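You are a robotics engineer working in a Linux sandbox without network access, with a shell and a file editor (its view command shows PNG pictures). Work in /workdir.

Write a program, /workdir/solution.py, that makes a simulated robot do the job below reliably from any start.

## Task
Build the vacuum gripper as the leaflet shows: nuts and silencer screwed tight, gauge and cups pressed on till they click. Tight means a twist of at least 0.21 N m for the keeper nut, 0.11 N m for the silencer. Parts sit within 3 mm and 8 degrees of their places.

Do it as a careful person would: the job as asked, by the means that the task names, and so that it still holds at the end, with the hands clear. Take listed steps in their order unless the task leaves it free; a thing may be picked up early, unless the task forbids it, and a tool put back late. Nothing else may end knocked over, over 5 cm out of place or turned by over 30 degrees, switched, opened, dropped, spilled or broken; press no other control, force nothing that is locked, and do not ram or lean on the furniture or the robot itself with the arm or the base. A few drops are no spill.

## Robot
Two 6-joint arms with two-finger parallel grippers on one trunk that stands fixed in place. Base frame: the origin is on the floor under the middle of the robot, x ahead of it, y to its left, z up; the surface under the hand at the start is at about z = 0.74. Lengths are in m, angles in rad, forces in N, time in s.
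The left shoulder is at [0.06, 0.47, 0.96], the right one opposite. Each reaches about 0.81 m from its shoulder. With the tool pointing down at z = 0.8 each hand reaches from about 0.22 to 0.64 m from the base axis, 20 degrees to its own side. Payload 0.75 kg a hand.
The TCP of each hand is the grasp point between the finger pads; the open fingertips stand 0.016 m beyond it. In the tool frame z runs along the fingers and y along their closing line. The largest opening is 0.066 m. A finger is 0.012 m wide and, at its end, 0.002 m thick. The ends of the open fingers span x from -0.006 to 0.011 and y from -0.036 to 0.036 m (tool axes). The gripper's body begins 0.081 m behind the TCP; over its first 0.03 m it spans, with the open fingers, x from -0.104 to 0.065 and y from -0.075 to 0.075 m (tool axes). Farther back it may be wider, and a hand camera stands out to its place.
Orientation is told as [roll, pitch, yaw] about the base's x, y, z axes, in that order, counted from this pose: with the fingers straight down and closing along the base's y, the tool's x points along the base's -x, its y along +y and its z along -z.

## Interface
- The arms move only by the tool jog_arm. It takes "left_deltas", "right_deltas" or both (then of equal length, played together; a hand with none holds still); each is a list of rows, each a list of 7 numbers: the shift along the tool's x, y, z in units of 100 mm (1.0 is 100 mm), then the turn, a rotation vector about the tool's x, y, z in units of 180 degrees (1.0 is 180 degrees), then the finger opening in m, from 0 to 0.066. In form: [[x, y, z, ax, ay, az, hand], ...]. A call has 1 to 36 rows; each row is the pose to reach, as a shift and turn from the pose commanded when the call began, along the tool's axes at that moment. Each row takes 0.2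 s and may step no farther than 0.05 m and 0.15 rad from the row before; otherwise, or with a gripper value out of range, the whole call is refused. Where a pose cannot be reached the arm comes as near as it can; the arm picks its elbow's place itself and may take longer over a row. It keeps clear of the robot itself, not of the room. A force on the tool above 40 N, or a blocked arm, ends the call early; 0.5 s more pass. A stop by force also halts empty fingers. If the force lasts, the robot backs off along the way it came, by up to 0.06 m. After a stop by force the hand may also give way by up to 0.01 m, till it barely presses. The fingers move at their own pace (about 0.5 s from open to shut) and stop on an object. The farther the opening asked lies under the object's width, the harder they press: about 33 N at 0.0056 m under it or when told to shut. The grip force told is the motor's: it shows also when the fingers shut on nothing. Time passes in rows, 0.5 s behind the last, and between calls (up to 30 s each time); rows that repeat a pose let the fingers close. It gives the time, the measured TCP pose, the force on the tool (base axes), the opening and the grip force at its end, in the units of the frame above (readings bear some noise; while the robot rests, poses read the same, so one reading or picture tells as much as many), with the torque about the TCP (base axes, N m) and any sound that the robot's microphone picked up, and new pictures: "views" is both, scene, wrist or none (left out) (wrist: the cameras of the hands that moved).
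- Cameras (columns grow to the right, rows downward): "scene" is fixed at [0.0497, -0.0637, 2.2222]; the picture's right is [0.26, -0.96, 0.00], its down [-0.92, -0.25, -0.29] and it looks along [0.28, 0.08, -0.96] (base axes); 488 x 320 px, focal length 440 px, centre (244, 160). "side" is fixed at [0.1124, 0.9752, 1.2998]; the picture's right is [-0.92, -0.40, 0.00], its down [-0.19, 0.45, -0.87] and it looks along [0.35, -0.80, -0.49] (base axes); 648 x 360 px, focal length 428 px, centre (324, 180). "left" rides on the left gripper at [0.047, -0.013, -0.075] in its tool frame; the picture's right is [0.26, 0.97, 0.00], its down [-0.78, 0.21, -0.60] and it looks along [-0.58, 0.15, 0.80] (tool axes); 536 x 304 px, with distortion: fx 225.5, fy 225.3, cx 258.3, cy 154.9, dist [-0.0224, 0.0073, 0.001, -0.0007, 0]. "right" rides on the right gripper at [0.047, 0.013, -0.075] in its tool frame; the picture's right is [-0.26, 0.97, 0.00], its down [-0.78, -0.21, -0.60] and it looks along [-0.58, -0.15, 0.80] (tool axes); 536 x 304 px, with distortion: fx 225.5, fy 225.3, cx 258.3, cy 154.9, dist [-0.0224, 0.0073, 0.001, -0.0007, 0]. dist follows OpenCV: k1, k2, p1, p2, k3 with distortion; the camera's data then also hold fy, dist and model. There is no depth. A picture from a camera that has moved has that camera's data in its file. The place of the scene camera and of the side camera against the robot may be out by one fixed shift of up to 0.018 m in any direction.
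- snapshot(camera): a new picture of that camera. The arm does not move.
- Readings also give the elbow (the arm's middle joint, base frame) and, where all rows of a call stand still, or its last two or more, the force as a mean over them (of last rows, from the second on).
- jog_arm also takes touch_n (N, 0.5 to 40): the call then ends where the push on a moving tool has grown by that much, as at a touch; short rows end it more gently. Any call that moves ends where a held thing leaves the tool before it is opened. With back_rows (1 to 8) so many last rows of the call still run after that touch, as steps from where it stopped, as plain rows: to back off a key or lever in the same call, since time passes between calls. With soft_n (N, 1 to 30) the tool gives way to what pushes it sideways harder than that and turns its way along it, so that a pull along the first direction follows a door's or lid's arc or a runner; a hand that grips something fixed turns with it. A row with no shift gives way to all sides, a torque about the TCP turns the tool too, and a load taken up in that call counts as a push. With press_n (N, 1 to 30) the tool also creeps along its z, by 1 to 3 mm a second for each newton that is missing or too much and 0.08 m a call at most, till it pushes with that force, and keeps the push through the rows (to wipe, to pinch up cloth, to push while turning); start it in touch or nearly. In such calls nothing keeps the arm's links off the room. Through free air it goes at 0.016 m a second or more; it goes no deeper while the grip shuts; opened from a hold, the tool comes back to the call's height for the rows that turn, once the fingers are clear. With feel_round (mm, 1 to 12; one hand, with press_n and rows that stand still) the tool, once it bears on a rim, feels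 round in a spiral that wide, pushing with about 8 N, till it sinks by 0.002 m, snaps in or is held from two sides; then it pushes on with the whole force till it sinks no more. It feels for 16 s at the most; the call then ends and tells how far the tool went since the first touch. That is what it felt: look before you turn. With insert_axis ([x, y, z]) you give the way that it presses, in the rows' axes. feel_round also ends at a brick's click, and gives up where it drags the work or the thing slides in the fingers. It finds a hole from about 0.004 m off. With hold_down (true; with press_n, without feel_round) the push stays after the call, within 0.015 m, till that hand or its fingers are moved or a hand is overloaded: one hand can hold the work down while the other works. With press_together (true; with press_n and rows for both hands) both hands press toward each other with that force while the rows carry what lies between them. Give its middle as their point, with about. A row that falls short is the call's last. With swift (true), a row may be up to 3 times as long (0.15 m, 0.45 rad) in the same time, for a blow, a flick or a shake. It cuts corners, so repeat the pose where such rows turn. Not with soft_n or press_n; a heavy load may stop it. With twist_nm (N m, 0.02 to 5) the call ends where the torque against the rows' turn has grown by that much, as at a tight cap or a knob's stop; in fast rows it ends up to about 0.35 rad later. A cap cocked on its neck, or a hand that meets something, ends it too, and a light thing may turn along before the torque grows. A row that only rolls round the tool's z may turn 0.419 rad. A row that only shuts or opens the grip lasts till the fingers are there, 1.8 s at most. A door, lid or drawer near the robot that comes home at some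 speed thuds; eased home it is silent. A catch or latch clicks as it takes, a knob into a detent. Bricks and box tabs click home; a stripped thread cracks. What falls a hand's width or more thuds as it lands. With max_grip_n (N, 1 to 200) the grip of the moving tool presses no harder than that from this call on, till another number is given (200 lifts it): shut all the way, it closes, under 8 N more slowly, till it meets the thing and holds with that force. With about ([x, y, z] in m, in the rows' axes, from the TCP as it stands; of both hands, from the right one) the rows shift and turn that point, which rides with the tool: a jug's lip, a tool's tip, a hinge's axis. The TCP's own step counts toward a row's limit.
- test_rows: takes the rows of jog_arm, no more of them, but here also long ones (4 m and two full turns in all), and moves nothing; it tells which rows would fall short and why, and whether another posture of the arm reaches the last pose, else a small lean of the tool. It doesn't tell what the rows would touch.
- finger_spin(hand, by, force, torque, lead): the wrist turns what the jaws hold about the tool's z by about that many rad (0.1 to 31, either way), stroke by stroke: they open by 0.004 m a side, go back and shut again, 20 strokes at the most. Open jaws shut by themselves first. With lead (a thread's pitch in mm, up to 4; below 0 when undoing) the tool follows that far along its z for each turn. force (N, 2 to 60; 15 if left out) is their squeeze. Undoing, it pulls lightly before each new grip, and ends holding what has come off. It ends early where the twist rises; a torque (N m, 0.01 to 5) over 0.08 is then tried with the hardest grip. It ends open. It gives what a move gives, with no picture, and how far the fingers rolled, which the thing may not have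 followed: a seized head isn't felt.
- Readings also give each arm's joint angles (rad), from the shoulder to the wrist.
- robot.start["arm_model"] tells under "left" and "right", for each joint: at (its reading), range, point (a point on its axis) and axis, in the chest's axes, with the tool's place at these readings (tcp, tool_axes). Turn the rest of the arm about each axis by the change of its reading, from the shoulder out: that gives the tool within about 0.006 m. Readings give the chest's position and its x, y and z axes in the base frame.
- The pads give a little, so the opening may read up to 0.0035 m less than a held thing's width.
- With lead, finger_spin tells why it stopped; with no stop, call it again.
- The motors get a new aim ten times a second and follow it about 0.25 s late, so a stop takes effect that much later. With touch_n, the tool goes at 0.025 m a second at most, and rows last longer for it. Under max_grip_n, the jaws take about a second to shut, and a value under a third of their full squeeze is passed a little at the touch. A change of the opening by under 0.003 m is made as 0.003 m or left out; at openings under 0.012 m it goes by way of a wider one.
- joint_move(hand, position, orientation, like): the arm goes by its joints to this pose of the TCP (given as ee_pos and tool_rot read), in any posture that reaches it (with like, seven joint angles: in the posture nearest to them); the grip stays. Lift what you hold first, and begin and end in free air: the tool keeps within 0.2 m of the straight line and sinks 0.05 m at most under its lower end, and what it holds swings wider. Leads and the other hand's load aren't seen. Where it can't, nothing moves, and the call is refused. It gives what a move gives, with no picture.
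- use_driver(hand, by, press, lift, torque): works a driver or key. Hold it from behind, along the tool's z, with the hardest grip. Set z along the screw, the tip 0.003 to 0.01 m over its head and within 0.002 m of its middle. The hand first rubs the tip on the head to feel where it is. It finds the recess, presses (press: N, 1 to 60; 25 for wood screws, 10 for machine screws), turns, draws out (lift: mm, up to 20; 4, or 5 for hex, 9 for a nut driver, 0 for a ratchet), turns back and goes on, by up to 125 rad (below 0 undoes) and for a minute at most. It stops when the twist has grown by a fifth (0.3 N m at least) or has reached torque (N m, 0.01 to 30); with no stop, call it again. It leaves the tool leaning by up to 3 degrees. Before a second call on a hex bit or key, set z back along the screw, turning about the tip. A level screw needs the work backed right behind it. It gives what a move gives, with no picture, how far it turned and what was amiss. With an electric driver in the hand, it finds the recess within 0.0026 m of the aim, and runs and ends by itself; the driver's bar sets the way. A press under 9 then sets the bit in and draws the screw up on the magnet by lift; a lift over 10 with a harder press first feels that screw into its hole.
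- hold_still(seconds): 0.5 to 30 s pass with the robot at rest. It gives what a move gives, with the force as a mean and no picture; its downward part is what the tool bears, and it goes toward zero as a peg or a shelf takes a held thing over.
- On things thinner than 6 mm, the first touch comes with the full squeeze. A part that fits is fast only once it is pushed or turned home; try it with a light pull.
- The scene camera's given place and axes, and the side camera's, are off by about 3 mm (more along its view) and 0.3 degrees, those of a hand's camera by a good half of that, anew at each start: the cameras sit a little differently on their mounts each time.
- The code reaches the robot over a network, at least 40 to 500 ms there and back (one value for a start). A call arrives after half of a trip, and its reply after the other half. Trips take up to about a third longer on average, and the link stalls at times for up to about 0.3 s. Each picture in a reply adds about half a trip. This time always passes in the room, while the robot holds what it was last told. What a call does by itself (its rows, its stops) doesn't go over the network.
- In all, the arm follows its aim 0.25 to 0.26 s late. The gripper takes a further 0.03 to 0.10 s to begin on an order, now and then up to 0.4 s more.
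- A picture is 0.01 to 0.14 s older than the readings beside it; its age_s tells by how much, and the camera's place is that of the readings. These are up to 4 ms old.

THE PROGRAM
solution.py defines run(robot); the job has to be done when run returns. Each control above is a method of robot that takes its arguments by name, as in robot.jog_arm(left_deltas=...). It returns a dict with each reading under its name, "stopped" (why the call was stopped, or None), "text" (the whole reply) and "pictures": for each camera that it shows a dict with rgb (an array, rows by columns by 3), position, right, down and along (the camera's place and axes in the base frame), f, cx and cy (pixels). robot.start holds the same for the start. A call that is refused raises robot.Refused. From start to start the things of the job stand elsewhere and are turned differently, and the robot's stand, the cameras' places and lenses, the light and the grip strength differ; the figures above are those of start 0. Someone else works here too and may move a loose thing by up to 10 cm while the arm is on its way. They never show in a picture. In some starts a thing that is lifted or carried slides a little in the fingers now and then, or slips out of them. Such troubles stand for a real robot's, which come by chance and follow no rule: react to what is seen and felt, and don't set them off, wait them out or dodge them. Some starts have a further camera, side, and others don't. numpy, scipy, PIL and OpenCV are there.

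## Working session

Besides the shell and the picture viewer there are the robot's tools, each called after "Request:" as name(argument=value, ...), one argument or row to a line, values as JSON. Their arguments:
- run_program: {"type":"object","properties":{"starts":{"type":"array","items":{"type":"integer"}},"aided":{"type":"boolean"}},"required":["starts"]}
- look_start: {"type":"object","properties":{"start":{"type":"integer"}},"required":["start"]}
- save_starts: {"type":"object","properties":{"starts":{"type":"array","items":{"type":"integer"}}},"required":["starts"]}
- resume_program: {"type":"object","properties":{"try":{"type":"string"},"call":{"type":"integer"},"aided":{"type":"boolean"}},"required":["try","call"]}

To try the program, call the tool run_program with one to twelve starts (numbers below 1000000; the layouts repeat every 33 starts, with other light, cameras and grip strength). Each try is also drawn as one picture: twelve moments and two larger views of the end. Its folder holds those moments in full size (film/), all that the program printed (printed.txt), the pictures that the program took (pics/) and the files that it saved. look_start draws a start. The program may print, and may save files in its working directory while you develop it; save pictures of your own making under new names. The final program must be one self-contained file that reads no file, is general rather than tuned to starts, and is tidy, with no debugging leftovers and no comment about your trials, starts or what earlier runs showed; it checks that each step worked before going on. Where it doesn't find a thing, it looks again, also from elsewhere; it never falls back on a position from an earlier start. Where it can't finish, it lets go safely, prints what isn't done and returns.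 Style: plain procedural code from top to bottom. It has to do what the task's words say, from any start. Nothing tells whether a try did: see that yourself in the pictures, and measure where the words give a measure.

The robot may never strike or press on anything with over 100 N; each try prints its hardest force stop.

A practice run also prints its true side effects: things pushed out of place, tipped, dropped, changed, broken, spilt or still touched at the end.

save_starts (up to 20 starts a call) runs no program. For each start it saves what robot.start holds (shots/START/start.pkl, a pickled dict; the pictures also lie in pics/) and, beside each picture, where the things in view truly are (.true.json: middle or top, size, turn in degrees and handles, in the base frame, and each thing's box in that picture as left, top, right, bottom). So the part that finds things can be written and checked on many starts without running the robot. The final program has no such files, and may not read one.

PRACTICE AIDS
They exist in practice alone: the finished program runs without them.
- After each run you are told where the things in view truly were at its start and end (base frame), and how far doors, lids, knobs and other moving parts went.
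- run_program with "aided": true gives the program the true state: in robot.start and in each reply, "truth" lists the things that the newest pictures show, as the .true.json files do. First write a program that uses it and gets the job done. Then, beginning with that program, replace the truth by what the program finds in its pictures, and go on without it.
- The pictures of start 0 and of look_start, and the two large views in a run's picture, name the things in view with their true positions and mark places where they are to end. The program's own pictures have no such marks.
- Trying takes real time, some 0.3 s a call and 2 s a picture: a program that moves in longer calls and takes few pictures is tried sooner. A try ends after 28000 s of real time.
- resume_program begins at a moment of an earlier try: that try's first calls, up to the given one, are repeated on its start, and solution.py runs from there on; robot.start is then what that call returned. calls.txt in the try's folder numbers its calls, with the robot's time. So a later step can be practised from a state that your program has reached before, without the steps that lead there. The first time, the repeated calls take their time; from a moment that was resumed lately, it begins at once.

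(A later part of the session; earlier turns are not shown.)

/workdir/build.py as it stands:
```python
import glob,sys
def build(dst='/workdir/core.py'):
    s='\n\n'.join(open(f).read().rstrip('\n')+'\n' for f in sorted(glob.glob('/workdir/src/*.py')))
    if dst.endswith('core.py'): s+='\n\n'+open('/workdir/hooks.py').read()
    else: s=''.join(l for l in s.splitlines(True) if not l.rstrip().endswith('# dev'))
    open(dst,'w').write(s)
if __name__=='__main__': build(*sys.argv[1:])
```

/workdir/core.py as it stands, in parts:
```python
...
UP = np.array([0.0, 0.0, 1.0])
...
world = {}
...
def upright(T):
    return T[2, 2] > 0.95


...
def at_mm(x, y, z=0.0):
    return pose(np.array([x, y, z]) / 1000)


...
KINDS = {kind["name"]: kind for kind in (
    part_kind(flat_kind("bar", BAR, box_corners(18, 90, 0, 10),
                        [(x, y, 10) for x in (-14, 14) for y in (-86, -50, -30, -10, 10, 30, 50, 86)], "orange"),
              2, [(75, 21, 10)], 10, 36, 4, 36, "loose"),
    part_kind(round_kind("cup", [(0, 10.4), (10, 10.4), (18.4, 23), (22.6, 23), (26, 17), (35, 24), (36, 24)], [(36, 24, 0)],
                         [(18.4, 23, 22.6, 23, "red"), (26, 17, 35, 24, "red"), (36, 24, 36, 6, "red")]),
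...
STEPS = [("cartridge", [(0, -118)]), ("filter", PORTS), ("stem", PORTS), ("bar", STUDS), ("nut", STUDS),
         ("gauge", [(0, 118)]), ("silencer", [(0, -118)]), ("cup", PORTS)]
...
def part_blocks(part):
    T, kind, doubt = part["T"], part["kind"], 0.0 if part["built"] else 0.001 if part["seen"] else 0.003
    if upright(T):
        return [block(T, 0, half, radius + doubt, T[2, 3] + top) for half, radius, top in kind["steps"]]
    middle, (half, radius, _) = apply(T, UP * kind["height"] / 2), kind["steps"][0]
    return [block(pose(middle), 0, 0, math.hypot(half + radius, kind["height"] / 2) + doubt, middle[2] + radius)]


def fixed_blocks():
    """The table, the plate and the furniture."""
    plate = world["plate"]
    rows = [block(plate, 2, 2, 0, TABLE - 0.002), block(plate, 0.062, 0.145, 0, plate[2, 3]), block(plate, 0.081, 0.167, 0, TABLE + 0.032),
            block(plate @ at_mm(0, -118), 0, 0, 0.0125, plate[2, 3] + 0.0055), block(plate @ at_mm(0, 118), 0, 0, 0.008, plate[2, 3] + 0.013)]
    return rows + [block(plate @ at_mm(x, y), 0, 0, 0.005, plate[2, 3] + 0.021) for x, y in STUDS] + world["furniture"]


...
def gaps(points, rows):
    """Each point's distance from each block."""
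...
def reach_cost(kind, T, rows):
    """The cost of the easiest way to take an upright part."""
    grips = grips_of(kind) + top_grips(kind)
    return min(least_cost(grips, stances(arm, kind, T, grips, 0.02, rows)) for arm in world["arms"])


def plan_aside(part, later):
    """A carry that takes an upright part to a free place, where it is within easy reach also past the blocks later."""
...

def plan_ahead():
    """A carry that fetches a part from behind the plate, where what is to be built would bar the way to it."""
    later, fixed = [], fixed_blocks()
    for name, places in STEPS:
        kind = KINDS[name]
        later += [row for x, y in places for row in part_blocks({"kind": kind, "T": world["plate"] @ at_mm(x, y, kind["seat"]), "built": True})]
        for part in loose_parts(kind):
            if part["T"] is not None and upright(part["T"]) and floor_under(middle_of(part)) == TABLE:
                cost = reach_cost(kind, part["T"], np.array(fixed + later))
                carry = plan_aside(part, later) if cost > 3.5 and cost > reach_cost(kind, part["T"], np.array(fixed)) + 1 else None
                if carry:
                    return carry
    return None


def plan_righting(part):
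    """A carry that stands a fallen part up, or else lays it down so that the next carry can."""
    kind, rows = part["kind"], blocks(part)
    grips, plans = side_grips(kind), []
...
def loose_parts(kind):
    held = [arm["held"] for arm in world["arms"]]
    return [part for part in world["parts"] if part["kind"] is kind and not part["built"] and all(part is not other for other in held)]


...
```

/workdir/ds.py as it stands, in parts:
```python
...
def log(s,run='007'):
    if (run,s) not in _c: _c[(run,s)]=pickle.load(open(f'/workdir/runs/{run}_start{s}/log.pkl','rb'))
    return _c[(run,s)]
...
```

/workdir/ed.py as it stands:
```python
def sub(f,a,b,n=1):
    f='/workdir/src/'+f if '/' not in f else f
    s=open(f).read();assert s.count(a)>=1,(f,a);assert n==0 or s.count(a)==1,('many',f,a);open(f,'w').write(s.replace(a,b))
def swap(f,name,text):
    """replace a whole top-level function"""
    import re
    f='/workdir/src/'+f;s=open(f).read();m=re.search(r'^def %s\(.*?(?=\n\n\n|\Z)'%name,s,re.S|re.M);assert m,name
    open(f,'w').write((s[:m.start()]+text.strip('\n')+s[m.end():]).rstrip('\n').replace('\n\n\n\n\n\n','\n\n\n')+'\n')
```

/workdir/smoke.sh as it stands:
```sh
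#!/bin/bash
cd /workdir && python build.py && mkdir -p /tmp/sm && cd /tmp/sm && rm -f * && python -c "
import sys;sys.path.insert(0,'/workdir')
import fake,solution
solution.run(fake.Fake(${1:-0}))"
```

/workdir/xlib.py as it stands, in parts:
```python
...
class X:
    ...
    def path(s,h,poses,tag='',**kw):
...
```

```bash
cd /workdir && cat src/i_fit.py src/j_job.py; cat fake.py pl.py sv.py
```

```text
# ------------------------------------------------------- pushing and screwing

PUSH = {"loose": 8, "tight": 34, "snap": 36, "thread": 4}
PITCH = {"nut": 0.00125, "silencer": 0.0015}
TWIST = {"nut": 0.3, "silencer": 0.2}


def offer(arm, local):
    """Looks at the held part and the plate; gives the part's pose, the pose that it is to have, and whether both were seen."""
    view, kind = look(arm), arm["held"]["kind"]
    held = sight_held(view)
    T = inverse(arm["mount"]) @ arm["in hand"]
    found = sight_plate(view, [(shape, T @ place) for shape, place in kind["model"]] + loose_bodies(view))
    show(view, [(kind["model"], T)] + ([(world["built"], found["T"])] if found else []), "offer")  # dev
    goal, T = held_pose(arm) @ inverse(view["T"] @ T) @ world["plate"] @ local, held_pose(arm)
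    if kind["round"]:
        goal = goal @ pose(np.zeros(3), about_z(yaw_of(inverse(goal) @ T)))
    say("offer", fs(found), "miss", mm(goal[:3, 3] - T[:3, 3]), "turn", mm(turn_vector(goal[:3, :3] @ T[:3, :3].T), 0), truth_of(kind["name"], T[:3, 3]))  # dev
    return T, goal, np.array([bool(held), bool(found)])


def line_up(arm, frame):
    """Brings the held part to just above where it enters its seat, frame; gives the tool's pose for the part when home."""
    kind, local = arm["held"]["kind"], inverse(world["plate"]) @ frame
    rise, slack = (0.018, 0.035) if kind["round"] else (0.028, 0.012)
    travel(arm, solve(arm, shifted(frame, (kind["entry"] + rise) * UP) @ inverse(arm["in hand"])))
    sightings = np.zeros(2)
    for k in range(10):
        T, goal, seen = offer(arm, local)
        sightings += seen
        if k > 0 and not sightings.all():
            raise Trouble("the %s is not seen" % ("plate" if sightings[0] else kind["name"]))
        if rise < 0.004 and np.linalg.norm((goal - T)[:2, 3]) < 0.0005 + 0.0001 * max(0, k - 4):
            break
        turning = k < 6 and apart(T, goal)[1] > slack * (1 if rise > 0.01 and k < 3 else 2.5)
        rise = max(rise, 0.012) if turning else 0.008 if rise > 0.01 else 0.003
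        steer(arm, shifted(goal, (kind["entry"] + rise) * UP) @ inverse(arm["in hand"]), arm["in hand"][:3, 3], 0 if turning else 1)
    return shifted(hand_pose(arm), (goal - held_pose(arm))[:3, 3])


def height_over(arm, home):
    return apply(hand_pose(arm), GRIP)[2] - apply(home, GRIP)[2]


def press(arm, home, limit):
    """Sinks along the upright line through the tool's pose home, pushing ever harder up to limit (N) where it is held up."""
    trim, height, force, still = np.zeros(3), height_over(arm, home), 2.0, 0
    snaps, world["heard"] = arm["held"]["kind"]["joint"] == "snap", ""
    for _ in range(70):
        off = (apply(hand_pose(arm), GRIP) - apply(home, GRIP)) * [1, 1, 0]
        trim = np.clip(trim - 0.5 * off, -0.003, 0.003)
        reply = bear(arm, shifted(home, (height - 0.0015) * UP + trim), force)
        sunk, height = height - height_over(arm, home), height_over(arm, home)
        say("press %.1f h" % force, mm(height), "d", change(shifted(home, height * UP), hand_pose(arm)), *forces(arm))  # dev
        still = still + 1 if sunk < 0.0002 else 0
        if reply["stopped"] or height < -0.004 or (force >= limit and still > 1) or (clicked() if snaps else height < 0.0012 and still > 2):
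            break
        force = min(limit, force + float(np.clip(1.5 - 1000 * sunk, -1, 1.5)) + (0.1 * force if still else 0))
    return not reply["stopped"]


def clicked():
    return "snap" in world["heard"] or "click" in world["heard"]


def push_home(arm, home):
    """Pushes the held part home, or to where its thread begins; gives whether it went so far."""
    part, foot = arm["held"], arm["in hand"][:3, 3]
    joint, entry = part["kind"]["joint"], part["kind"]["entry"]
    last = {"loose": 0.002, "thread": 0.009}.get(joint, entry - 0.003)
    for height in (max(entry - 0.005, last), last):
        if height_over(arm, home) > height + 0.002:
            slide(arm, (height - height_over(arm, home)) * UP, foot, 0.02, rest=1, free=False)
            say("entered", mm(height), mm(height_over(arm, home)), *forces(arm))  # dev
            if joint in ("loose", "thread") and height_over(arm, home) > height + 0.004:
                break
    steady = press(arm, home, PUSH[joint])
    height = height_over(arm, home)
    if steady and joint != "thread":
        bear(arm, shifted(home, height * UP), -1, 2)
    if joint == "snap":
        part["fast"] = clicked()
        if steady and not clicked() and height < 0.003:
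            bear(arm, shifted(home, (height + 0.004) * UP), -3, 3)
            part["fast"] = height_over(arm, home) < height + 0.002
            say("PULL", part["fast"], *forces(arm))  # dev
            bear(arm, shifted(home, height * UP), 1, 2)
    return height < {"loose": 0.003, "thread": 0.009}.get(joint, entry - 0.003) or not steady


def swing(arm, T, axis, angle, sink=0.0, pace=0.135, **options):
    """Turns the tool from T about the upright through axis while it sinks."""
    n = int(abs(angle) / pace) + 2
    steps = np.minimum(np.minimum(np.arange(n) + 0.6, n - np.arange(n) - 0.4), 1)
    path = [solve(arm, nudged(T, s * np.array([0, 0, -sink, 0, 0, angle]), axis)) for s in np.cumsum(steps) / steps.sum()]
    return follow(arm, [q for q in path if q is not None] or [arm["q"] + arm["offsets"]], **options)


def seat_held(arm, seat):
    """Brings the held part into its seat and lets it go there."""
    part = arm["held"]
    kind, local = part["kind"], inverse(world["plate"]) @ seat
    for _ in range(3):
        seat = world["plate"] @ local
        put = seat_stances(arm, kind, seat, [(0.0, arm["in hand"])], blocks()).get(0)
        if not put:
            raise Trouble("the %s cannot be seated as it lies in the hand" % kind["name"])
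        home = line_up(arm, put[1])
        if push_home(arm, home):
            break
        say("NOT IN")  # dev
        slide(arm, (kind["entry"] + 0.012 - height_over(arm, home)) * UP, GRIP, 0.04)
    else:
        raise Trouble("the %s does not go into its place" % kind["name"])
    height = height_over(arm, home)
    if kind["joint"] == "thread":
        arc = arc_of(arm, kind, seat, arm["in hand"], blocks())[0]
        swing(arm, shifted(home, height * UP), (home @ arm["in hand"])[:3, 3], -arc, pace=0.1, free=False, push=4, twist_nm=TWIST[kind["name"]])
    let_go(arm, shifted(world["plate"] @ local, max(0.0, height) * UP), 0.008)
    sight_seated(arm, part, local)


def sight_seated(arm, part, local):
    """Looks at a part just let go on its seat, from elsewhere too if need be."""
    view = look(arm)
    sight_plate(view, loose_bodies(view))
    found = sight_part(view, part, [part["T"], world["plate"] @ local], 0.001)
    if found:
        part.update(T=found["place"], seen=True)
    else:
        inspect(part)
    say("SEATED", part["kind"]["name"], part["T"] is not None and mm((inverse(world["plate"]) @ part["T"] - local)[:3, 3]), truth_of(part["kind"]["name"], (world["plate"] @ local)[:3, 3]))  # dev


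def on_seat(part, seat):
    """Whether a part stands over its seat, no higher than where it enters."""
    if part["T"] is None or not upright(part["T"]):
        return False
    x, y, z = apply(inverse(seat), part["T"][:3, 3])
    square = part["kind"]["round"] or abs(math.sin(yaw_of(part["T"]) - yaw_of(seat))) < 0.05
    return square and math.hypot(x, y) < 0.003 and -0.004 < z < part["kind"]["entry"] + 0.003


def is_home(part, seat, slack):
    return on_seat(part, seat) and part["T"][2, 3] < seat[2, 3] + slack and (part["kind"]["joint"] != "snap" or part.get("fast"))


def press_again(part, seat):
    """Grips a part where it stands on its seat, and pushes it home."""
    kind, local = part["kind"], inverse(world["plate"]) @ seat
    grips, rows, plans = grips_of(kind), blocks(part), []
    for arm in world["arms"]:
        plans.append(best_carry(arm, grips, stances(arm, kind, part["T"], grips, 0.02, rows), stances(arm, kind, seat, grips, 0.008, rows)))
    plan = cheapest(plans)
    if plan:
        arm = plan["arm"]
        approach(arm, part, plan["from"], plan["grip"])
        height = part["T"][2, 3] - seat[2, 3]
        close_on(arm, part)
        home = shifted(hand_pose(arm), -height * UP)
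        push_home(arm, home)
        let_go(arm, shifted(seat, max(0.0, height_over(arm, home)) * UP), 0.008)
        sight_seated(arm, part, local)


def screw_tight(part, seat):
    """Turns a part on its thread, stroke by stroke, till it stops two strokes in a row; gives whether it is down and tight."""
    kind, rows = part["kind"], blocks(part)
    pitch, twist = PITCH[kind["name"]] / (2 * math.pi), TWIST[kind["name"]]
    options = [(*arc_of(arm, kind, seat, grip, rows), cost + 0.5 * parked(arm), arm, grip) for arm in world["arms"] for cost, grip in grips_of(kind)]
    arc, frame, _, arm, grip = max(options, key=lambda option: option[0] - option[2] if option[0] else -math.inf)
    if not arc:
        return False
    say("SCREW", arm["name"], "arc %.2f" % arc, "lean %.0f" % math.degrees(math.acos(-grip[2, 2])))  # dev
    approach(arm, part, pose(part["T"][:3, 3], frame[:3, :3]), grip)
    first, total, looked, seated, stops = part["T"][2, 3], 0.0, 0.0, 0.0, 0
    while total < 50:
        start, arm["grip"] = hand_pose(arm), 0.0
        stroke, pace = (min(arc, 0.5), 0.05) if stops else (arc, 0.135)
        reply = swing(arm, start, part["T"][:3, 3], -stroke, pitch * stroke, pace, free=False, push=2, wait=1 + stops, twist_nm=twist)
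        turned = (yaw_of(start) - yaw_of(hand_pose(arm)) + 0.5) % (2 * math.pi) - 0.5
        gripped = abs(arm["opening"] - kind["width"]) < 0.005
        say("turned %.2f of %.2f total %.1f" % (turned, stroke, total + turned), *forces(arm))  # dev
        stops = stops + 1 if "torque" in (reply["stopped"] or "") else 0
        total += max(turned, 0.4)
        part["T"][2, 3] = max(seat[2, 3], part["T"][2, 3] - pitch * turned)
        arm["grip"] = kind["width"] + 0.016
        if reply["stopped"]:
            set_grip(arm, arm["grip"])
            anchor(arm)
            slide(arm, apply(part["T"], [0, 0, kind["hold"]]) - apply(hand_pose(arm), GRIP), GRIP, rest=1)
        goal = pose(part["T"][:3, 3], frame[:3, :3]) @ inverse(grip)
        swing(arm, nudged(goal, np.array([0, 0, 0, 0, 0, -turned]), part["T"][:3, 3]), part["T"][:3, 3], turned, wait=1)
        if total > looked + 3 or stops or not gripped:
            found = sight_part(look(arm), part, [part["T"]], 0.001)
            if found:
                part["T"][:3, 3] += 0.6 * (found["place"] - part["T"])[:3, 3]
                seated += (total - looked) * (part["T"][2, 3] < seat[2, 3] + 0.0007)
            elif not gripped:
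                give_up_place(part)
                raise Trouble("the %s came off" % kind["name"])
            looked = total
            say("  at", mm((part["T"] - seat)[:3, 3]), "seated %.1f" % seated, truth_of(kind["name"], seat[:3, 3]))  # dev
        down = part["T"][2, 3] < seat[2, 3] + 0.0022
        if (stops > 1 and down) or stops > 3 or seated > 14 or (total > 16 and not down and part["T"][2, 3] > first - 0.0012):
            break
        miss = apply(part["T"], [0, 0, kind["hold"]]) - apply(hand_pose(arm), GRIP)
        if np.linalg.norm(miss) > (0.0015 if stops else 0.003):
            slide(arm, miss, GRIP, rest=1)
    slide(arm, 0.03 * UP, GRIP, 0.06)
    return down and (stops > 1 or seated > 14)
# ------------------------------------------------------------------- the job

PLATE_VIEWS = [(-0.02, 0.03, 0.19, 0.0, 0.0), (0.0, 0.08, 0.09, 0.1, 0.9), (0.0, -0.03, 0.09, 0.3, -0.3), (-0.01, 0.09, 0.07, -0.1, -0.7)]


def learn(arm):
    """Looks at the plate from several sides, which tells how far the arm's readings are off; gives whether they agreed."""
    make_way(arm)
    for height in (0.0, 0.04, -0.02):
        seen, skin, rows = 0, hand_skin(OPEN), blocks()
        for x, y, z, lean, twist in PLATE_VIEWS:
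            point = world["plate"][:3, 3] + [x, y * arm["side"], max(0.07, z + height)]
            inward = unit((arm["shoulder"] - point) * [1, 1, 0])
            poses = (pose(point + back * inward, hand_axes(bearing(arm, point) + twist * arm["side"], tilt))
                     for back in np.arange(0, 0.3, 0.02) for tilt in np.arange(lean, 0.46, 0.05))
            T = next((T for T in poses if stance_cost(arm, T, skin, rows, 0.03) < 1.8), None)
            if T is not None:
                travel(arm, solve(arm, T))
                found = sight_plate(look(arm), tries=6)
                seen += bool(found)
                say("learn", arm["name"], fs(found), mm(arm["offsets"], 0), mm(world["plate"][:3, 3]))  # dev
        arm["learnt"] = seen > 2
        if arm["learnt"]:
            return True
        world["sightings"] = [sighting for sighting in world["sightings"] if sighting[0] is not arm]
        calibrate()
    return False


def get_ready(robot):
    """Finds the table and the plate, and sets both arms and the scene camera true by the plate."""
    world.update(robot=robot, arms=[make_arm(name, robot.start) for name in ("left", "right")], heard="", built=list(PLATE),
                 sightings=[], errors=np.zeros(len(DOUBT)), doubt=np.diag(DOUBT ** 2), empty=[], handled=set(), shift=np.zeros(3),
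                 parts=[{"kind": kind, "T": None, "seen": False, "built": False} for kind in KINDS.values() for _ in range(kind["count"])])
    for arm in world["arms"]:
        move(arm, [raised(arm, hand_pose(arm), 0.97), PARK])
    for _ in range(3):
        view = take_picture("scene")
        find_table(view)
        plate = find_plate(view)
        if plate is not None:
            break
    else:
        raise Trouble("the plate is not found")
    view["T"] = shifted(view["T"], (PLATE_TOP - plate[2, 3]) * UP)
    world["plate"] = world["plate guess"] = pose([*plate[:2, 3], PLATE_TOP], plate[:3, :3])
    survey_scene(view)
    if not all(learn(arm) for arm in world["arms"]):
        raise Trouble("a hand's camera does not find the plate")
    world["shift"] = (world["plate"] - plate)[:3, 3]
    say("shift", mm(world["shift"]))  # dev


def next_carry(kind, seat):
    """What to carry next toward this seat: a part that lies on the plate comes first, and fallen ones come last."""
    loose = [part for part in loose_parts(kind) if part["T"] is not None]
    in_the_way = [part for part in loose if floor_under(middle_of(part)) > TABLE]
    standing = [part for part in in_the_way[:1] or loose if upright(part["T"])]
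    carry = None if in_the_way else plan_ahead()
    if carry is None and standing:
        carry = plan_part(standing, seat)
    for part in in_the_way[:1] or loose:
        if carry is None and not part["seen"] and not upright(part["T"]):
            inspect(part)
            return next_carry(kind, seat)
        if carry is None and not upright(part["T"]):
            carry = plan_righting(part)
    return carry


def work_on(kind, local, record):
    """Does the next thing needed for a seat on the plate; gives the part once it is home there."""
    seat = world["plate"] @ local
    part = next((part for part in loose_parts(kind) if on_seat(part, seat)), None)
    if part and not part["seen"]:
        inspect(part)
    elif part and kind["joint"] != "thread" and is_home(part, seat, 0.0029 if record["pushes"] else 0.002):
        return part
    elif part and record["pushes"] < 2:
        record["pushes"] += 1
        if kind["joint"] != "thread":
            press_again(part, seat)
        elif screw_tight(part, seat):
            return part
    else:
        carry, record["pushes"] = next_carry(kind, seat), 0
        if carry is None:
            record["misses"] += 1
            for part in loose_parts(kind):
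                if part["T"] is not None and not part["seen"]:
                    inspect(part)
            raise Trouble("no %s is found that can be taken" % kind["name"])
        say("PLAN", kind["name"], mm(local[:2, 3], 0), carry["arm"]["name"], carry["final"], round(carry["cost"], 2), "lean", round(math.degrees(math.acos(-carry["grip"][2, 2]))), "from", mm(carry["from"][:3, 3], 0), "to", mm(carry["to"][:3, 3], 0))  # dev
        take(carry)
        if carry["final"]:
            seat_held(carry["arm"], seat)
        else:
            set_down(carry["arm"], carry["to"])
    return None


def fill_seat(kind, local, look_round):
    """Fits a part of this kind at its place on the plate, with fresh starts after troubles; gives whether it is home."""
    record = {"pushes": 0, "misses": 0}
    world["empty"] = []
    for _ in range(24):
        try:
            if look_round:
                recover()
                survey(kind)
            part, look_round = work_on(kind, local, record), any(part["T"] is None for part in loose_parts(kind))
            if part:
                part.update(T=world["plate"] @ local, built=True)
                world["built"] += [(shape, local @ place) for shape, place in kind["model"]]
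                say("BUILT", kind["name"], mm(local[:2, 3], 0))  # dev
                return True
        except (Trouble, world["robot"].Refused) as trouble:
            print("Trying again: %s." % trouble)
            say("TROUBLE", trouble)  # dev
            look_round = True
        if record["misses"] > 2:
            break
    return False


def clear_hands():
    for _ in range(3):
        try:
            recover()
            return make_way()
        except (Trouble, world["robot"].Refused) as trouble:
            print("While clearing the hands: %s." % trouble)


def run(robot):
    left = [(KINDS[name], x, y, k == 0) for name, places in STEPS for k, (x, y) in enumerate(places)]
    try:
        get_ready(robot)
    except (Trouble, robot.Refused) as trouble:
        print("Cannot begin: %s." % trouble)
    else:
        while left and fill_seat(left[0][0], at_mm(*left[0][1:3], left[0][0]["seat"]), left[0][3]):
            left.pop(0)
    if "furniture" in world:
        clear_hands()
    print("Not fitted: %s." % ", ".join(step[0]["name"] for step in left) if left else "The vacuum gripper is built.")
"""a kinematic stand-in for smoke tests: perfect arm, blank pictures"""
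import geo,copy,numpy as np,math
from scipy.spatial.transform import Rotation
import core
class Refused(Exception): pass
class Fake:
    Refused=Refused
    def __init__(s,n):
        s.start=geo.load(n);s.A={h:core.make_arm(h,s.start) for h in('left','right')};s.t=0;s.op={h:0.066 for h in s.A};s.calls=0
    def reply(s):
        r={'stopped':None,'text':'','time_s':s.t,'pictures':{}};s.calls+=1
        for h,a in s.A.items():
            q=np.zeros(7);q[core.JOINTS]=a['q'];r.update({h+'_joint angles':q,h+'_opening':s.op[h],h+'_force':[0,0,0],h+'_ft_torque':[0,0,0],h+'_grasp_force':0})
        return r
    def jog_arm(s,left_deltas=None,right_deltas=None,**kw):
        for h,rows in(('left',left_deltas),('right',right_deltas)):
            if rows is None: continue
            assert 1<=len(rows)<=36;a=s.A[h];T0=core.forward(a,a['command']);last=np.eye(4)
            for r in rows:
                D=core.pose(np.array(r[:3])/10,core.turn(np.array(r[3:6])*math.pi));d,an=core.apart(last,D);assert d<=0.05 and an<=0.15 and 0<=r[6]<=0.066,(d,an,r);last=D
                q=core.solve(a,T0@D);assert q is not None;a['command']=q;pl=0.9*core.friction(q);c=q+core.sag(q);a['q']=np.clip(a['q'],c-pl,c+pl);s.t+=0.2;s.op[h]=max(r[6],0.014)
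        s.t+=0.7;return s.reply()
    def snapshot(s,camera):
        r=s.reply();p=dict(s.start['pictures'][camera]);r['pictures']={camera:p};s.t+=0.3;return r
    def hold_still(s,seconds): s.t+=seconds;return s.reply()
"""offline plan check: whole job on truth/scene positions"""
from sv import *
def why(kind,seat):
    G=grips_of(kind);s=' puts%s'%[len(seat_stances(a,kind,seat,G,blocks())) for a in world['arms']]
    for p in loose_parts(kind):
        if p['T'] is None: s+=' lost';continue
        R=blocks(p);g=gaps(middle_of(p)[None]*[1,1,0]+[0,0,0.745],R)[0];k=np.argsort(g)[1:3]
        s+=' at%s gets%s free%s near%s'%(mm(p['T'][:2,3],0),[len(stances(a,kind,p['T'],G,0.02,R)) for a in world['arms']],[len(stances(a,kind,p['T'],G,0.02,R[:1])) for a in world['arms']],[(round(1000*g[i]),round(1000*(R[i,7]-TABLE))) for i in k])
    return s
def plan_all(verbose=False):
    out=[];make=0
    for name,places in STEPS:
        kind=KINDS[name]
        for xy in places:
            seat=world['plate']@at_mm(*xy,kind['seat']);t=time.time()
            for hop in range(7):
                for p in loose_parts(kind): p['seen']=p['seen'] or (p['T'] is not None and not upright(p['T']))
                c=next_carry(kind,seat)
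                if c is None: out.append('NOPLAN:%s%s'%(name,xy)+why(kind,seat));break
                lean=round(math.degrees(math.acos(-c['grip'][2,2])))
                if verbose: print(name,xy,c['arm']['name'],c['final'],'%.1f'%c['cost'],lean,mm(c['from'][:2,3],0),mm(c['to'][:2,3],0),'%.1fs'%(time.time()-t))
                if c['cost']>6: out.append('%s:c%.0f'%(name,c['cost']))
                if c['final']:
                    c['part'].update(T=seat,built=True)
                    if kind['joint']=='thread': out.append('%s%.1f/%d'%(name[:3],arc_of(c['arm'],kind,seat,c['grip'],blocks(c['part']))[0],lean))
                    break
                c['part'].update(T=c['to'],seen=True);make+=1;out+=['early:'+c['part']['kind']['name']]*(c['part']['kind'] is not kind)
            else: out.append('LOOP:'+name)
            if c is None or not c['final']:
                L=[p for p in loose_parts(kind)];L[0].update(T=seat,built=True)
    return 'hops %d'%make,*out
if __name__=='__main__':
 for run in sys.argv[1].split(','):
  for s in list(map(int,sys.argv[2:])) or starts(run):
    t=time.time();survey_of(run,s);print(s,*plan_all(len(sys.argv)==3),'%.0fs'%(time.time()-t),flush=True)
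"""offline scene survey on logged parked pictures: python sv.py RUN [starts]"""
from dev import *
import geo,sys,mont,time,glob,re
core.say=lambda *a:None
def survey_of(run,s):
    world.clear();L=load(run,s);st=L[0]['r'];e=[e for e in L if e['call']=='snapshot' and 'scene' in e['r']['pictures']][0]
    world.update(built=list(PLATE),arms=[make_arm(h,st) for h in('left','right')],empty=[],handled=set())
    world['parts']=[dict(kind=k,T=None,seen=False,built=False) for k in KINDS.values() for _ in range(k['count'])]
    v=make_view('scene',e['r']['pictures']['scene']);find_table(v);P=find_plate(v)
    if P is None: return v,None,None
    v['T']=shifted(v['T'],UP*(PLATE_TOP-P[2,3]));P[2,3]=PLATE_TOP;world['plate']=P;survey_scene(v)
    return v,P,e['r'].get('truth') or geo.truth(s%33)
def picture(v):
    im=cv2.resize(v['rgb'].astype(np.uint8)[...,::-1],None,fx=2,fy=2,interpolation=cv2.INTER_CUBIC);px=lambda P:np.rint((pixels(v,apply(inverse(v['T']),P))+0.5)*2-0.5).astype(np.int32)
    cv2.polylines(im,[px(np.column_stack([world['table'],np.full(len(world['table']),TABLE)]))],True,(255,255,0))
    for pts,m in world['covers']: cv2.polylines(im,[cv2.convexHull(px(pts))],True,(255,0,255))
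    for u in px(apply(world['plate'],[(0,-0.118,0)])): cv2.circle(im,tuple(u),9,(0,255,0))
    for p in world['parts']:
        if p['T'] is not None:
            h=cv2.convexHull(px(apply(p['T'],p['kind']['corners'])));cv2.polylines(im,[h],True,(0,255,255));cv2.putText(im,p['kind']['name'][:3],tuple(h[:,0].max(0)),0,0.4,(255,255,255))
    return im
def starts(run): return sorted(int(re.search(r'start(\d+)',f)[1]) for f in glob.glob('/workdir/runs/%s_start*'%run))
if __name__=='__main__':
 for run in sys.argv[1].split(','):
  for s in list(map(int,sys.argv[2:])) or starts(run):
    t=time.time();v,P,tr=survey_of(run,s)
    if P is None: print(s,'NO PLATE');continue
    cv2.imwrite('v/s%d.jpg'%s,picture(v));E=[];out=[]
    for x in tr:
        if x['name'] not in NAMES: continue
        C=[p for p in world['parts'] if p['T'] is not None and p['kind']['name']==NAMES[x['name']]]
        d=[middle_of(p)[:2]-x['centre'][:2] for p in C];k=np.argmin([np.linalg.norm(a) for a in d]) if C else None
        if k is None or np.linalg.norm(d[k])>0.03: out.append('miss:%s%s'%(NAMES[x['name']],'' if 'box' in x else '(hid)'))
        else:
            E.append(d[k])
            if upright(C[k]['T'])!=(x['tilt']<10): out.append('tilt:'+NAMES[x['name']])
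    E=np.array(E);E-=np.median(E,0)
    print(s,'%.1fs'%(time.time()-t),mm(P[:2,3],0),'yaw %.1f'%math.degrees(yaw_of(P)),'furn',len(world['furniture']),'err %.1f'%(1000*np.linalg.norm(E,axis=1).max()),'low',*['%s%.2f'%(p['kind']['name'][:3],p['score']) for p in world['parts'] if p['T'] is not None and p['score']<0.45],'lying',*[p['kind']['name'] for p in world['parts'] if p['T'] is not None and not upright(p['T'])],'lost',*[p['kind']['name'] for p in world['parts'] if p['T'] is None],*out)
```

View /workdir/start0/pics/000_side.png

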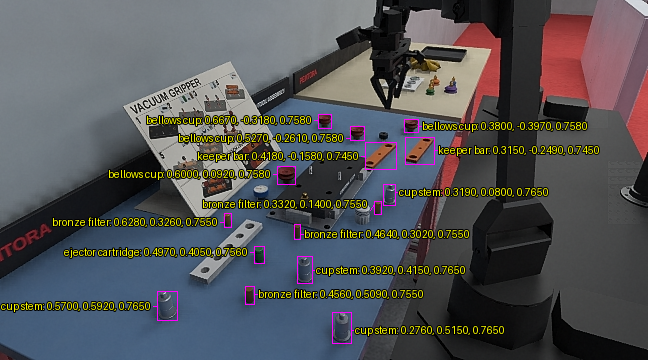

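```bash
cd /workdir && python - <<'E'
from ed import *
swap('f_plan.py','plan_ahead','''
def plan_ahead():
    """A carry that fetches a part from behind the plate, where what is to be built would bar the way to it."""
    later, fixed = [], fixed_blocks()
    for name, places in STEPS:
        kind = KINDS[name]
        later += [row for x, y in places for row in part_blocks({"kind": kind, "T": world["plate"] @ at_mm(x, y, kind["seat"]), "built": True})]
        for part in loose_parts(kind):
            if part["T"] is None or not upright(part["T"]) or np.linalg.norm(part.get("judged", UP) - part["T"][:3, 3]) < 0.008:
                continue
            if 0 < gaps(part["T"][None, :3, 3], np.array(fixed[1:2]))[0, 0] < 0.16:
                cost = reach_cost(kind, part["T"], np.array(fixed + later))
                carry = plan_aside(part, later) if cost > 3.5 and cost > reach_cost(kind, part["T"], np.array(fixed)) + 1 else None
                if carry:
                    return carry
            part["judged"] = part["T"][:3, 3].copy()
    return None
''')
E
cat > dev.py <<'E'
"""development helpers: logging robot"""
from core import *
import core,pickle,time
class Enough(BaseException): pass
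class Logged:
    def __init__(s,robot,sim=1e9,real=1e9,built=99):
        s.r=robot;s.start=robot.start;s.Refused=robot.Refused;s.f=open('log.pkl','wb');s.n=0;s.tag='';s.put('start',{},robot.start);s.lim=sim,real,built;s.t0=time.time();s.last=robot.start
    def put(s,name,kw,r):
        st={a['name']:dict({k:np.copy(a[k]) for k in('command','way','offsets','mount')},held=a['held'] and a['held']['kind']['name'],inhand=a.get('in hand')) for a in world.get('arms',[])}
        parts=[(p['kind']['name'],p['T'],p['seen'],p['built'],p.get('fast')) for p in world.get('parts',[])]
        pickle.dump(dict(n=s.n,call=name,kw=kw,r=r,tag=s.tag,arms=st,plate=world.get('plate'),parts=parts,errors=world.get('errors'),guess=world.get('plate guess'),doubt=world.get('doubt') if name=='snapshot' else None),s.f);s.f.flush();s.n+=1
    def __getattr__(s,name):
        def call(**kw):
            if s.last['time_s']>s.lim[0] or time.time()-s.t0>s.lim[1] or sum(p['built'] for p in world.get('parts',[]))>=s.lim[2]: raise Enough
            r=getattr(s.r,name)(**kw);s.put(name,kw,r);s.last=r;return r
        return call
def dev_run(robot,**kw):
    R=Logged(robot,**kw)
    try: core.run(R)
    except Enough: print('cut')
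    print('built',sum(p['built'] for p in world.get('parts',[])),'sim %.0f real %.0f calls %d'%(R.last['time_s'],time.time()-R.t0,R.n))
def load(run,s):
    out=[]
    with open(f'/workdir/runs/{run}_start{s}/log.pkl','rb') as f:
        while True:
            try: out.append(pickle.load(f))
            except Exception: return out
E
head -5 solution.py; cat > solution.py <<'E'
import sys
sys.path.insert(0,'/workdir')
from dev import dev_run
def run(robot): dev_run(robot,real=900,built=5)
E
python build.py && time python pl.py 020 99 100 101; time ./smoke.sh 0; tail -30 /tmp/sm/notes.txt
```

```text
import sys;sys.path.insert(0,'/workdir')
from dev import *
def run(robot):
    R=Logged(robot);world.update(robot=R,arms=[make_arm(h,robot.start) for h in('left','right')],heard='')
    for arm in world["arms"]: move(arm, [raised(arm, hand_pose(arm), 0.97), PARK])
99 hops 4 early:cup nut2.4/15 nut1.0/35 sil1.0/25 18s
100 hops 4 nut3.8/0 nut:c7 nut3.8/0 sil1.4/15 15s
101 hops 2 nut1.4/35 nut1.7/15 sil3.8/0 15s
Cannot begin: a hand's camera does not find the plate.
Not fitted: cartridge, filter, filter, filter, filter, stem, stem, stem, stem, bar, bar, nut, nut, gauge, silencer, cup, cup, cup, cup.
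built 0 sim 10 real 4 calls 4
  10/2 #4 scene bar 0.83 [326 -218 740] 1.0
  10/2 #4 scene bar 0.74 [430 -128 740] 1.0
  10/2 #4 scene cup 0.95 [675 -319 740] 1.0
  10/2 #4 scene cup 0.94 [538 -262 740] 1.0
  10/2 #4 scene cup 0.86 [389 -397 740] 1.0
  10/2 #4 scene cup 0.71 [711 50 809] 0.1
  10/2 #4 scene nut 0.72 [452 -14 740] 1.0
  10/2 #4 scene nut 0.67 [907 334 740] 1.0
  10/3 #4 scene gauge 0.64 [703 278 740] 1.0
  10/3 #4 scene silencer 0.75 [711 331 740] 1.0
  10/3 #4 scene filter 0.86 [344 141 740] 1.0
  10/3 #4 scene filter 0.77 [469 508 740] 1.0
  10/3 #4 scene filter 0.77 [504 -7 740] 1.0
  10/3 #4 scene filter 0.70 [505 -29 740] 1.0
  10/3 #4 scene stem 0.99 [328 79 740] 1.0
  10/3 #4 scene stem 0.98 [582 590 740] 1.0
  10/3 #4 scene stem 0.89 [402 415 740] 1.0
  10/3 #4 scene stem 0.83 [482 -57 740] 1.0
real	0m48.042s
user	0m47.775s
sys	0m0.344s

real	0m4.591s
user	0m4.625s
sys	0m0.129s
```

Request:
run_program(
  starts=[110,111,112,113,114,115,116,117,118,119,120,121],
  aided=true,
)

```text
start 110: the program crashed; ended at 11 s after 3 calls; force stops 0; side effects: none; picture: runs/021_start110/film.png
truly, at the start (base frame, m): bronze filter middle [0.271, 0.259, 0.755], turned -40.0 degrees; cup stem middle [0.41, 0.47, 0.765], turned 105.0 degrees; bronze filter middle [0.352, 0.378, 0.755], turned -33.0 degrees; cup stem middle [0.368, 0.266, 0.765], turned -174.0 degrees; bronze filter middle [0.402, 0.314, 0.755], turned 15.0 degrees; cup stem middle [0.294, 0.194, 0.765], turned -80.0 degrees; bronze filter middle [0.567, 0.251, 0.755], turned 77.0 degrees; cup stem middle [0.671, 0.386, 0.765], turned -80.0 degrees; keeper bar middle [0.269, -0.03, 0.745], turned 117.0 degrees; keeper bar middle [0.261, -0.246, 0.745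], turned 72.0 degrees; ejector cartridge middle [0.573, -0.035, 0.756], turned -82.0 degrees; bellows cup middle [0.449, -0.408, 0.758], turned -16.0 degrees; bellows cup middle [0.588, -0.263, 0.758], turned -59.0 degrees; bellows cup middle [0.657, -0.376, 0.758], turned -118.0 degrees; bellows cup middle [0.546, -0.181, 0.758], turned -40.0 degrees; keeper nut middle [0.51, -0.28, 0.75], turned -57.0 degrees
truly, at the end (base frame, m): bronze filter middle [0.271, 0.259, 0.755], turned -40.0 degrees; cup stem middle [0.41, 0.47, 0.765], turned 105.0 degrees; bronze filter middle [0.352, 0.378, 0.755], turned -33.0 degrees; cup stem middle [0.368, 0.266, 0.765], turned -174.0 degrees; bronze filter middle [0.402, 0.314, 0.755], turned 15.0 degrees; cup stem middle [0.294, 0.194, 0.765], turned -80.0 degrees; bronze filter middle [0.567, 0.251, 0.755], turned 77.0 degrees; cup stem middle [0.671, 0.386, 0.765], turned -80.0 degrees; keeper bar middle [0.269, -0.03, 0.745], turned 117.0 degrees; keeper bar middle [0.261, -0.246, 0.745], turned 72.0 degrees; ejector cartridge middle [0.573, -0.035, 0.756], turned -82.0 degrees; bellows cup middle [0.449, -0.408, 0.758], turned -16.0 degrees; bellows cup middle [0.588, -0.263, 0.758], turned -59.0 degrees; bellows cup middle [0.657, -0.376, 0.758], turned -118.0 degrees; bellows cup middle [0.546, -0.181, 0.758], turned -40.0 degrees; keeper nut middle [0.51, -0.28, 0.75], turned -57.0 degrees
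Traceback (most recent call last):
  File "solution.py", line 4, in run
    def run(robot): dev_run(robot,real=900,built=5)
                    ~~~~~~~^^^^^^^^^^^^^^^^^^^^^^^^
  File "/workdir/dev.py", line 19, in dev_run
    try: core.run(R)
         ~~~~~~~~^^^
  File "/workdir/core.py", line 1911, in run
    get_ready(robot)
    ~~~~~~~~~^^^^^^^
  File "/workdir/core.py", line 1821, in get_ready
    if not all(learn(arm) for arm in world["arms"]):
           ~~~^^^^^^^^^^^^^^^^^^^^^^^^^^^^^^^^^^^^^
  File "/workdir/core.py", line 1821, in <genexpr>
    if not all(learn(arm) for arm in world["arms"]):
               ~~~~~^^^^^
  File "/workdir/core.py", line 1791, in learn
    travel(arm, solve(arm, T))
    ~~~~~~^^^^^^^^^^^^^^^^^^^^
  File "/workdir/core.py", line 1192, in travel
    return move(arm, rising + corners + sinking[::-1] + [goal])
  File "/workdir/core.py", line 718, in move
    return follow(arm, paced(arm, [arm["q"] + arm["offsets"], *corners], speed))
  File "/workdir/core.py", line 701, in follow
    return send_freely(arm, commands) if free else send(arm, commands, **options)
           ~~~~~~~~~~~^^^^^^^^^^^^^^^
  File "/workdir/core.py", line 686, in send_freely
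    reply = send(arm, commands)
  File "/workdir/core.py", line 667, in send
    reply = note_reply(world["robot"].jog_arm(**{arm["name"] + "_deltas": rows}, **options))
                       ~~~~~~~~~~~~~~~~~~~~~~^^^^^^^^^^^^^^^^^^^^^^^^^^^^^^^^^^^^^^^^^^^^^^
  File "/workdir/dev.py", line 14, in call
    if s.last['time_s']>s.lim[0] or time.time()-s.t0>s.lim[1] or sum(p['built'] for p in world.get('parts',[]))>=s.lim[2]: raise Enough
       ~~~~~~^^^^^^^^^^
KeyError: 'time_s'

start 111: the program crashed; ended at 11 s after 3 calls; force stops 0; side effects: none; picture: runs/021_start111/film.png
truly, at the start (base frame, m): bronze filter middle [0.506, 0.286, 0.755], turned -66.0 degrees; cup stem middle [0.285, 0.245, 0.765], turned -120.0 degrees; bronze filter middle [0.461, 0.39, 0.759], turned 18.0 degrees; cup stem middle [0.495, 0.019, 0.765], turned -77.0 degrees; bronze filter middle [0.524, 0.106, 0.755], turned -83.0 degrees; cup stem middle [0.197, 0.121, 0.765], turned 62.0 degrees; bronze filter middle [0.546, 0.498, 0.755], turned -67.0 degrees; cup stem middle [0.599, 0.266, 0.765], turned 73.0 degrees; keeper bar middle [0.367, -0.308, 0.745], turned 75.0 degrees; keeper bar middle [0.218, -0.239, 0.745], turned -99.0 degrees; bellows cup middle [0.534, -0.395, 0.758], turned 112.0 degrees; bellows cup middle [0.451, -0.275, 0.758], turned -175.0 degrees; bellows cup middle [0.22, -0.032, 0.758], turned 87.0 degrees; bellows cup middle [0.446, -0.524, 0.758], turned -9.0 degrees; keeper nut middle [0.512, -0.098, 0.75], turned 174.0 degrees; keeper nut middle [0.53, -0.173, 0.75], turned 42.0 degrees
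truly, at the end (base frame, m): bronze filter middle [0.506, 0.286, 0.755], turned -66.0 degrees; cup stem middle [0.285, 0.245, 0.765], turned -120.0 degrees; bronze filter middle [0.461, 0.39, 0.759], turned 18.0 degrees; cup stem middle [0.495, 0.019, 0.765], turned -77.0 degrees; bronze filter middle [0.524, 0.106, 0.755], turned -83.0 degrees; cup stem middle [0.197, 0.121, 0.765], turned 62.0 degrees; bronze filter middle [0.546, 0.498, 0.755], turned -67.0 degrees; cup stem middle [0.599, 0.266, 0.765], turned 73.0 degrees; keeper bar middle [0.367, -0.308, 0.745], turned 75.0 degrees; keeper bar middle [0.218, -0.239, 0.745], turned -99.0 degrees; ejector cartridge middle [0.194, 0.184, 0.756], turned -25.0 degrees; bellows cup middle [0.534, -0.395, 0.758], turned 112.0 degrees; bellows cup middle [0.451, -0.275, 0.758], turned -175.0 degrees; bellows cup middle [0.22, -0.032, 0.758], turned 87.0 degrees; bellows cup middle [0.446, -0.524, 0.758], turned -9.0 degrees; keeper nut middle [0.512, -0.098, 0.75], turned 174.0 degrees
Traceback (most recent call last):
  File "solution.py", line 4, in run
    def run(robot): dev_run(robot,real=900,built=5)
                    ~~~~~~~^^^^^^^^^^^^^^^^^^^^^^^^
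  File "/workdir/dev.py", line 19, in dev_run
    try: core.run(R)
         ~~~~~~~~^^^
  File "/workdir/core.py", line 1911, in run
    get_ready(robot)
    ~~~~~~~~~^^^^^^^
  File "/workdir/core.py", line 1821, in get_ready
    if not all(learn(arm) for arm in world["arms"]):
           ~~~^^^^^^^^^^^^^^^^^^^^^^^^^^^^^^^^^^^^^
  File "/workdir/core.py", line 1821, in <genexpr>
    if not all(learn(arm) for arm in world["arms"]):
               ~~~~~^^^^^
  File "/workdir/core.py", line 1791, in learn
    travel(arm, solve(arm, T))
    ~~~~~~^^^^^^^^^^^^^^^^^^^^
  File "/workdir/core.py", line 1192, in travel
    return move(arm, rising + corners + sinking[::-1] + [goal])
  File "/workdir/core.py", line 718, in move
    return follow(arm, paced(arm, [arm["q"] + arm["offsets"], *corners], speed))
  File "/workdir/core.py", line 701, in follow
    return send_freely(arm, commands) if free else send(arm, commands, **options)
           ~~~~~~~~~~~^^^^^^^^^^^^^^^
  File "/workdir/core.py", line 686, in send_freely
    reply = send(arm, commands)
  File "/workdir/core.py", line 667, in send
    reply = note_reply(world["robot"].jog_arm(**{arm["name"] + "_deltas": rows}, **options))
                       ~~~~~~~~~~~~~~~~~~~~~~^^^^^^^^^^^^^^^^^^^^^^^^^^^^^^^^^^^^^^^^^^^^^^
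  File "/workdir/dev.py", line 14, in call
    if s.last['time_s']>s.lim[0] or time.time()-s.t0>s.lim[1] or sum(p['built'] for p in world.get('parts',[]))>=s.lim[2]: raise Enough
       ~~~~~~^^^^^^^^^^
KeyError: 'time_s'

start 112: the program crashed; ended at 10 s after 3 calls; force stops 0; side effects: none; picture: runs/021_start112/film.png
truly, at the start (base frame, m): bronze filter middle [0.619, 0.37, 0.755], turned 76.0 degrees; cup stem middle [0.418, 0.31, 0.765], turned -121.0 degrees; bronze filter middle [0.275, 0.546, 0.755], turned 12.0 degrees; cup stem middle [0.589, 0.024, 0.765], turned 82.0 degrees; bronze filter middle [0.585, 0.235, 0.755], turned -34.0 degrees; cup stem middle [0.395, 0.395, 0.765], turned -138.0 degrees; bronze filter middle [0.446, 0.44, 0.755], turned -65.0 degrees; cup stem middle [0.278, 0.376, 0.765], turned 45.0 degrees; keeper bar middle [0.355, -0.362, 0.745], turned 91.0 degrees; keeper bar middle [0.261, -0.149, 0.745], turned -114.0 degrees; ejector cartridge middle [0.227, 0.38, 0.756], turned -123.0 degrees; bellows cup middle [0.488, -0.184, 0.758], turned -152.0 degrees; bellows cup middle [0.571, -0.415, 0.758], turned 20.0 degrees; bellows cup middle [0.587, -0.169, 0.758], turned -178.0 degrees; bellows cup middle [0.397, -0.199, 0.758], turned -134.0 degrees; keeper nut middle [0.657, -0.25, 0.75], turned -18.0 degrees
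truly, at the end (base frame, m): bronze filter middle [0.619, 0.37, 0.755], turned 76.0 degrees; cup stem middle [0.418, 0.31, 0.765], turned -121.0 degrees; bronze filter middle [0.275, 0.546, 0.755], turned 12.0 degrees; cup stem middle [0.589, 0.024, 0.765], turned 82.0 degrees; bronze filter middle [0.585, 0.235, 0.755], turned -34.0 degrees; cup stem middle [0.395, 0.395, 0.765], turned -138.0 degrees; bronze filter middle [0.446, 0.44, 0.755], turned -65.0 degrees; cup stem middle [0.278, 0.376, 0.765], turned 45.0 degrees; keeper bar middle [0.355, -0.362, 0.745], turned 91.0 degrees; keeper bar middle [0.261, -0.149, 0.745], turned -114.0 degrees; ejector cartridge middle [0.227, 0.38, 0.756], turned -123.0 degrees; bellows cup middle [0.488, -0.184, 0.758], turned -152.0 degrees; bellows cup middle [0.571, -0.415, 0.758], turned 20.0 degrees; bellows cup middle [0.587, -0.169, 0.758], turned -178.0 degrees; bellows cup middle [0.397, -0.199, 0.758], turned -134.0 degrees; keeper nut middle [0.657, -0.25, 0.75], turned -18.0 degrees
Traceback (most recent call last):
  File "solution.py", line 4, in run
    def run(robot): dev_run(robot,real=900,built=5)
                    ~~~~~~~^^^^^^^^^^^^^^^^^^^^^^^^
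  File "/workdir/dev.py", line 19, in dev_run
    try: core.run(R)
         ~~~~~~~~^^^
  File "/workdir/core.py", line 1911, in run
    get_ready(robot)
    ~~~~~~~~~^^^^^^^
  File "/workdir/core.py", line 1821, in get_ready
    if not all(learn(arm) for arm in world["arms"]):
           ~~~^^^^^^^^^^^^^^^^^^^^^^^^^^^^^^^^^^^^^
  File "/workdir/core.py", line 1821, in <genexpr>
    if not all(learn(arm) for arm in world["arms"]):
               ~~~~~^^^^^
  File "/workdir/core.py", line 1791, in learn
    travel(arm, solve(arm, T))
    ~~~~~~^^^^^^^^^^^^^^^^^^^^
  File "/workdir/core.py", line 1192, in travel
    return move(arm, rising + corners + sinking[::-1] + [goal])
  File "/workdir/core.py", line 718, in move
    return follow(arm, paced(arm, [arm["q"] + arm["offsets"], *corners], speed))
  File "/workdir/core.py", line 701, in follow
    return send_freely(arm, commands) if free else send(arm, commands, **options)
           ~~~~~~~~~~~^^^^^^^^^^^^^^^
  File "/workdir/core.py", line 686, in send_freely
    reply = send(arm, commands)
  File "/workdir/core.py", line 667, in send
    reply = note_reply(world["robot"].jog_arm(**{arm["name"] + "_deltas": rows}, **options))
                       ~~~~~~~~~~~~~~~~~~~~~~^^^^^^^^^^^^^^^^^^^^^^^^^^^^^^^^^^^^^^^^^^^^^^
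  File "/workdir/dev.py", line 14, in call
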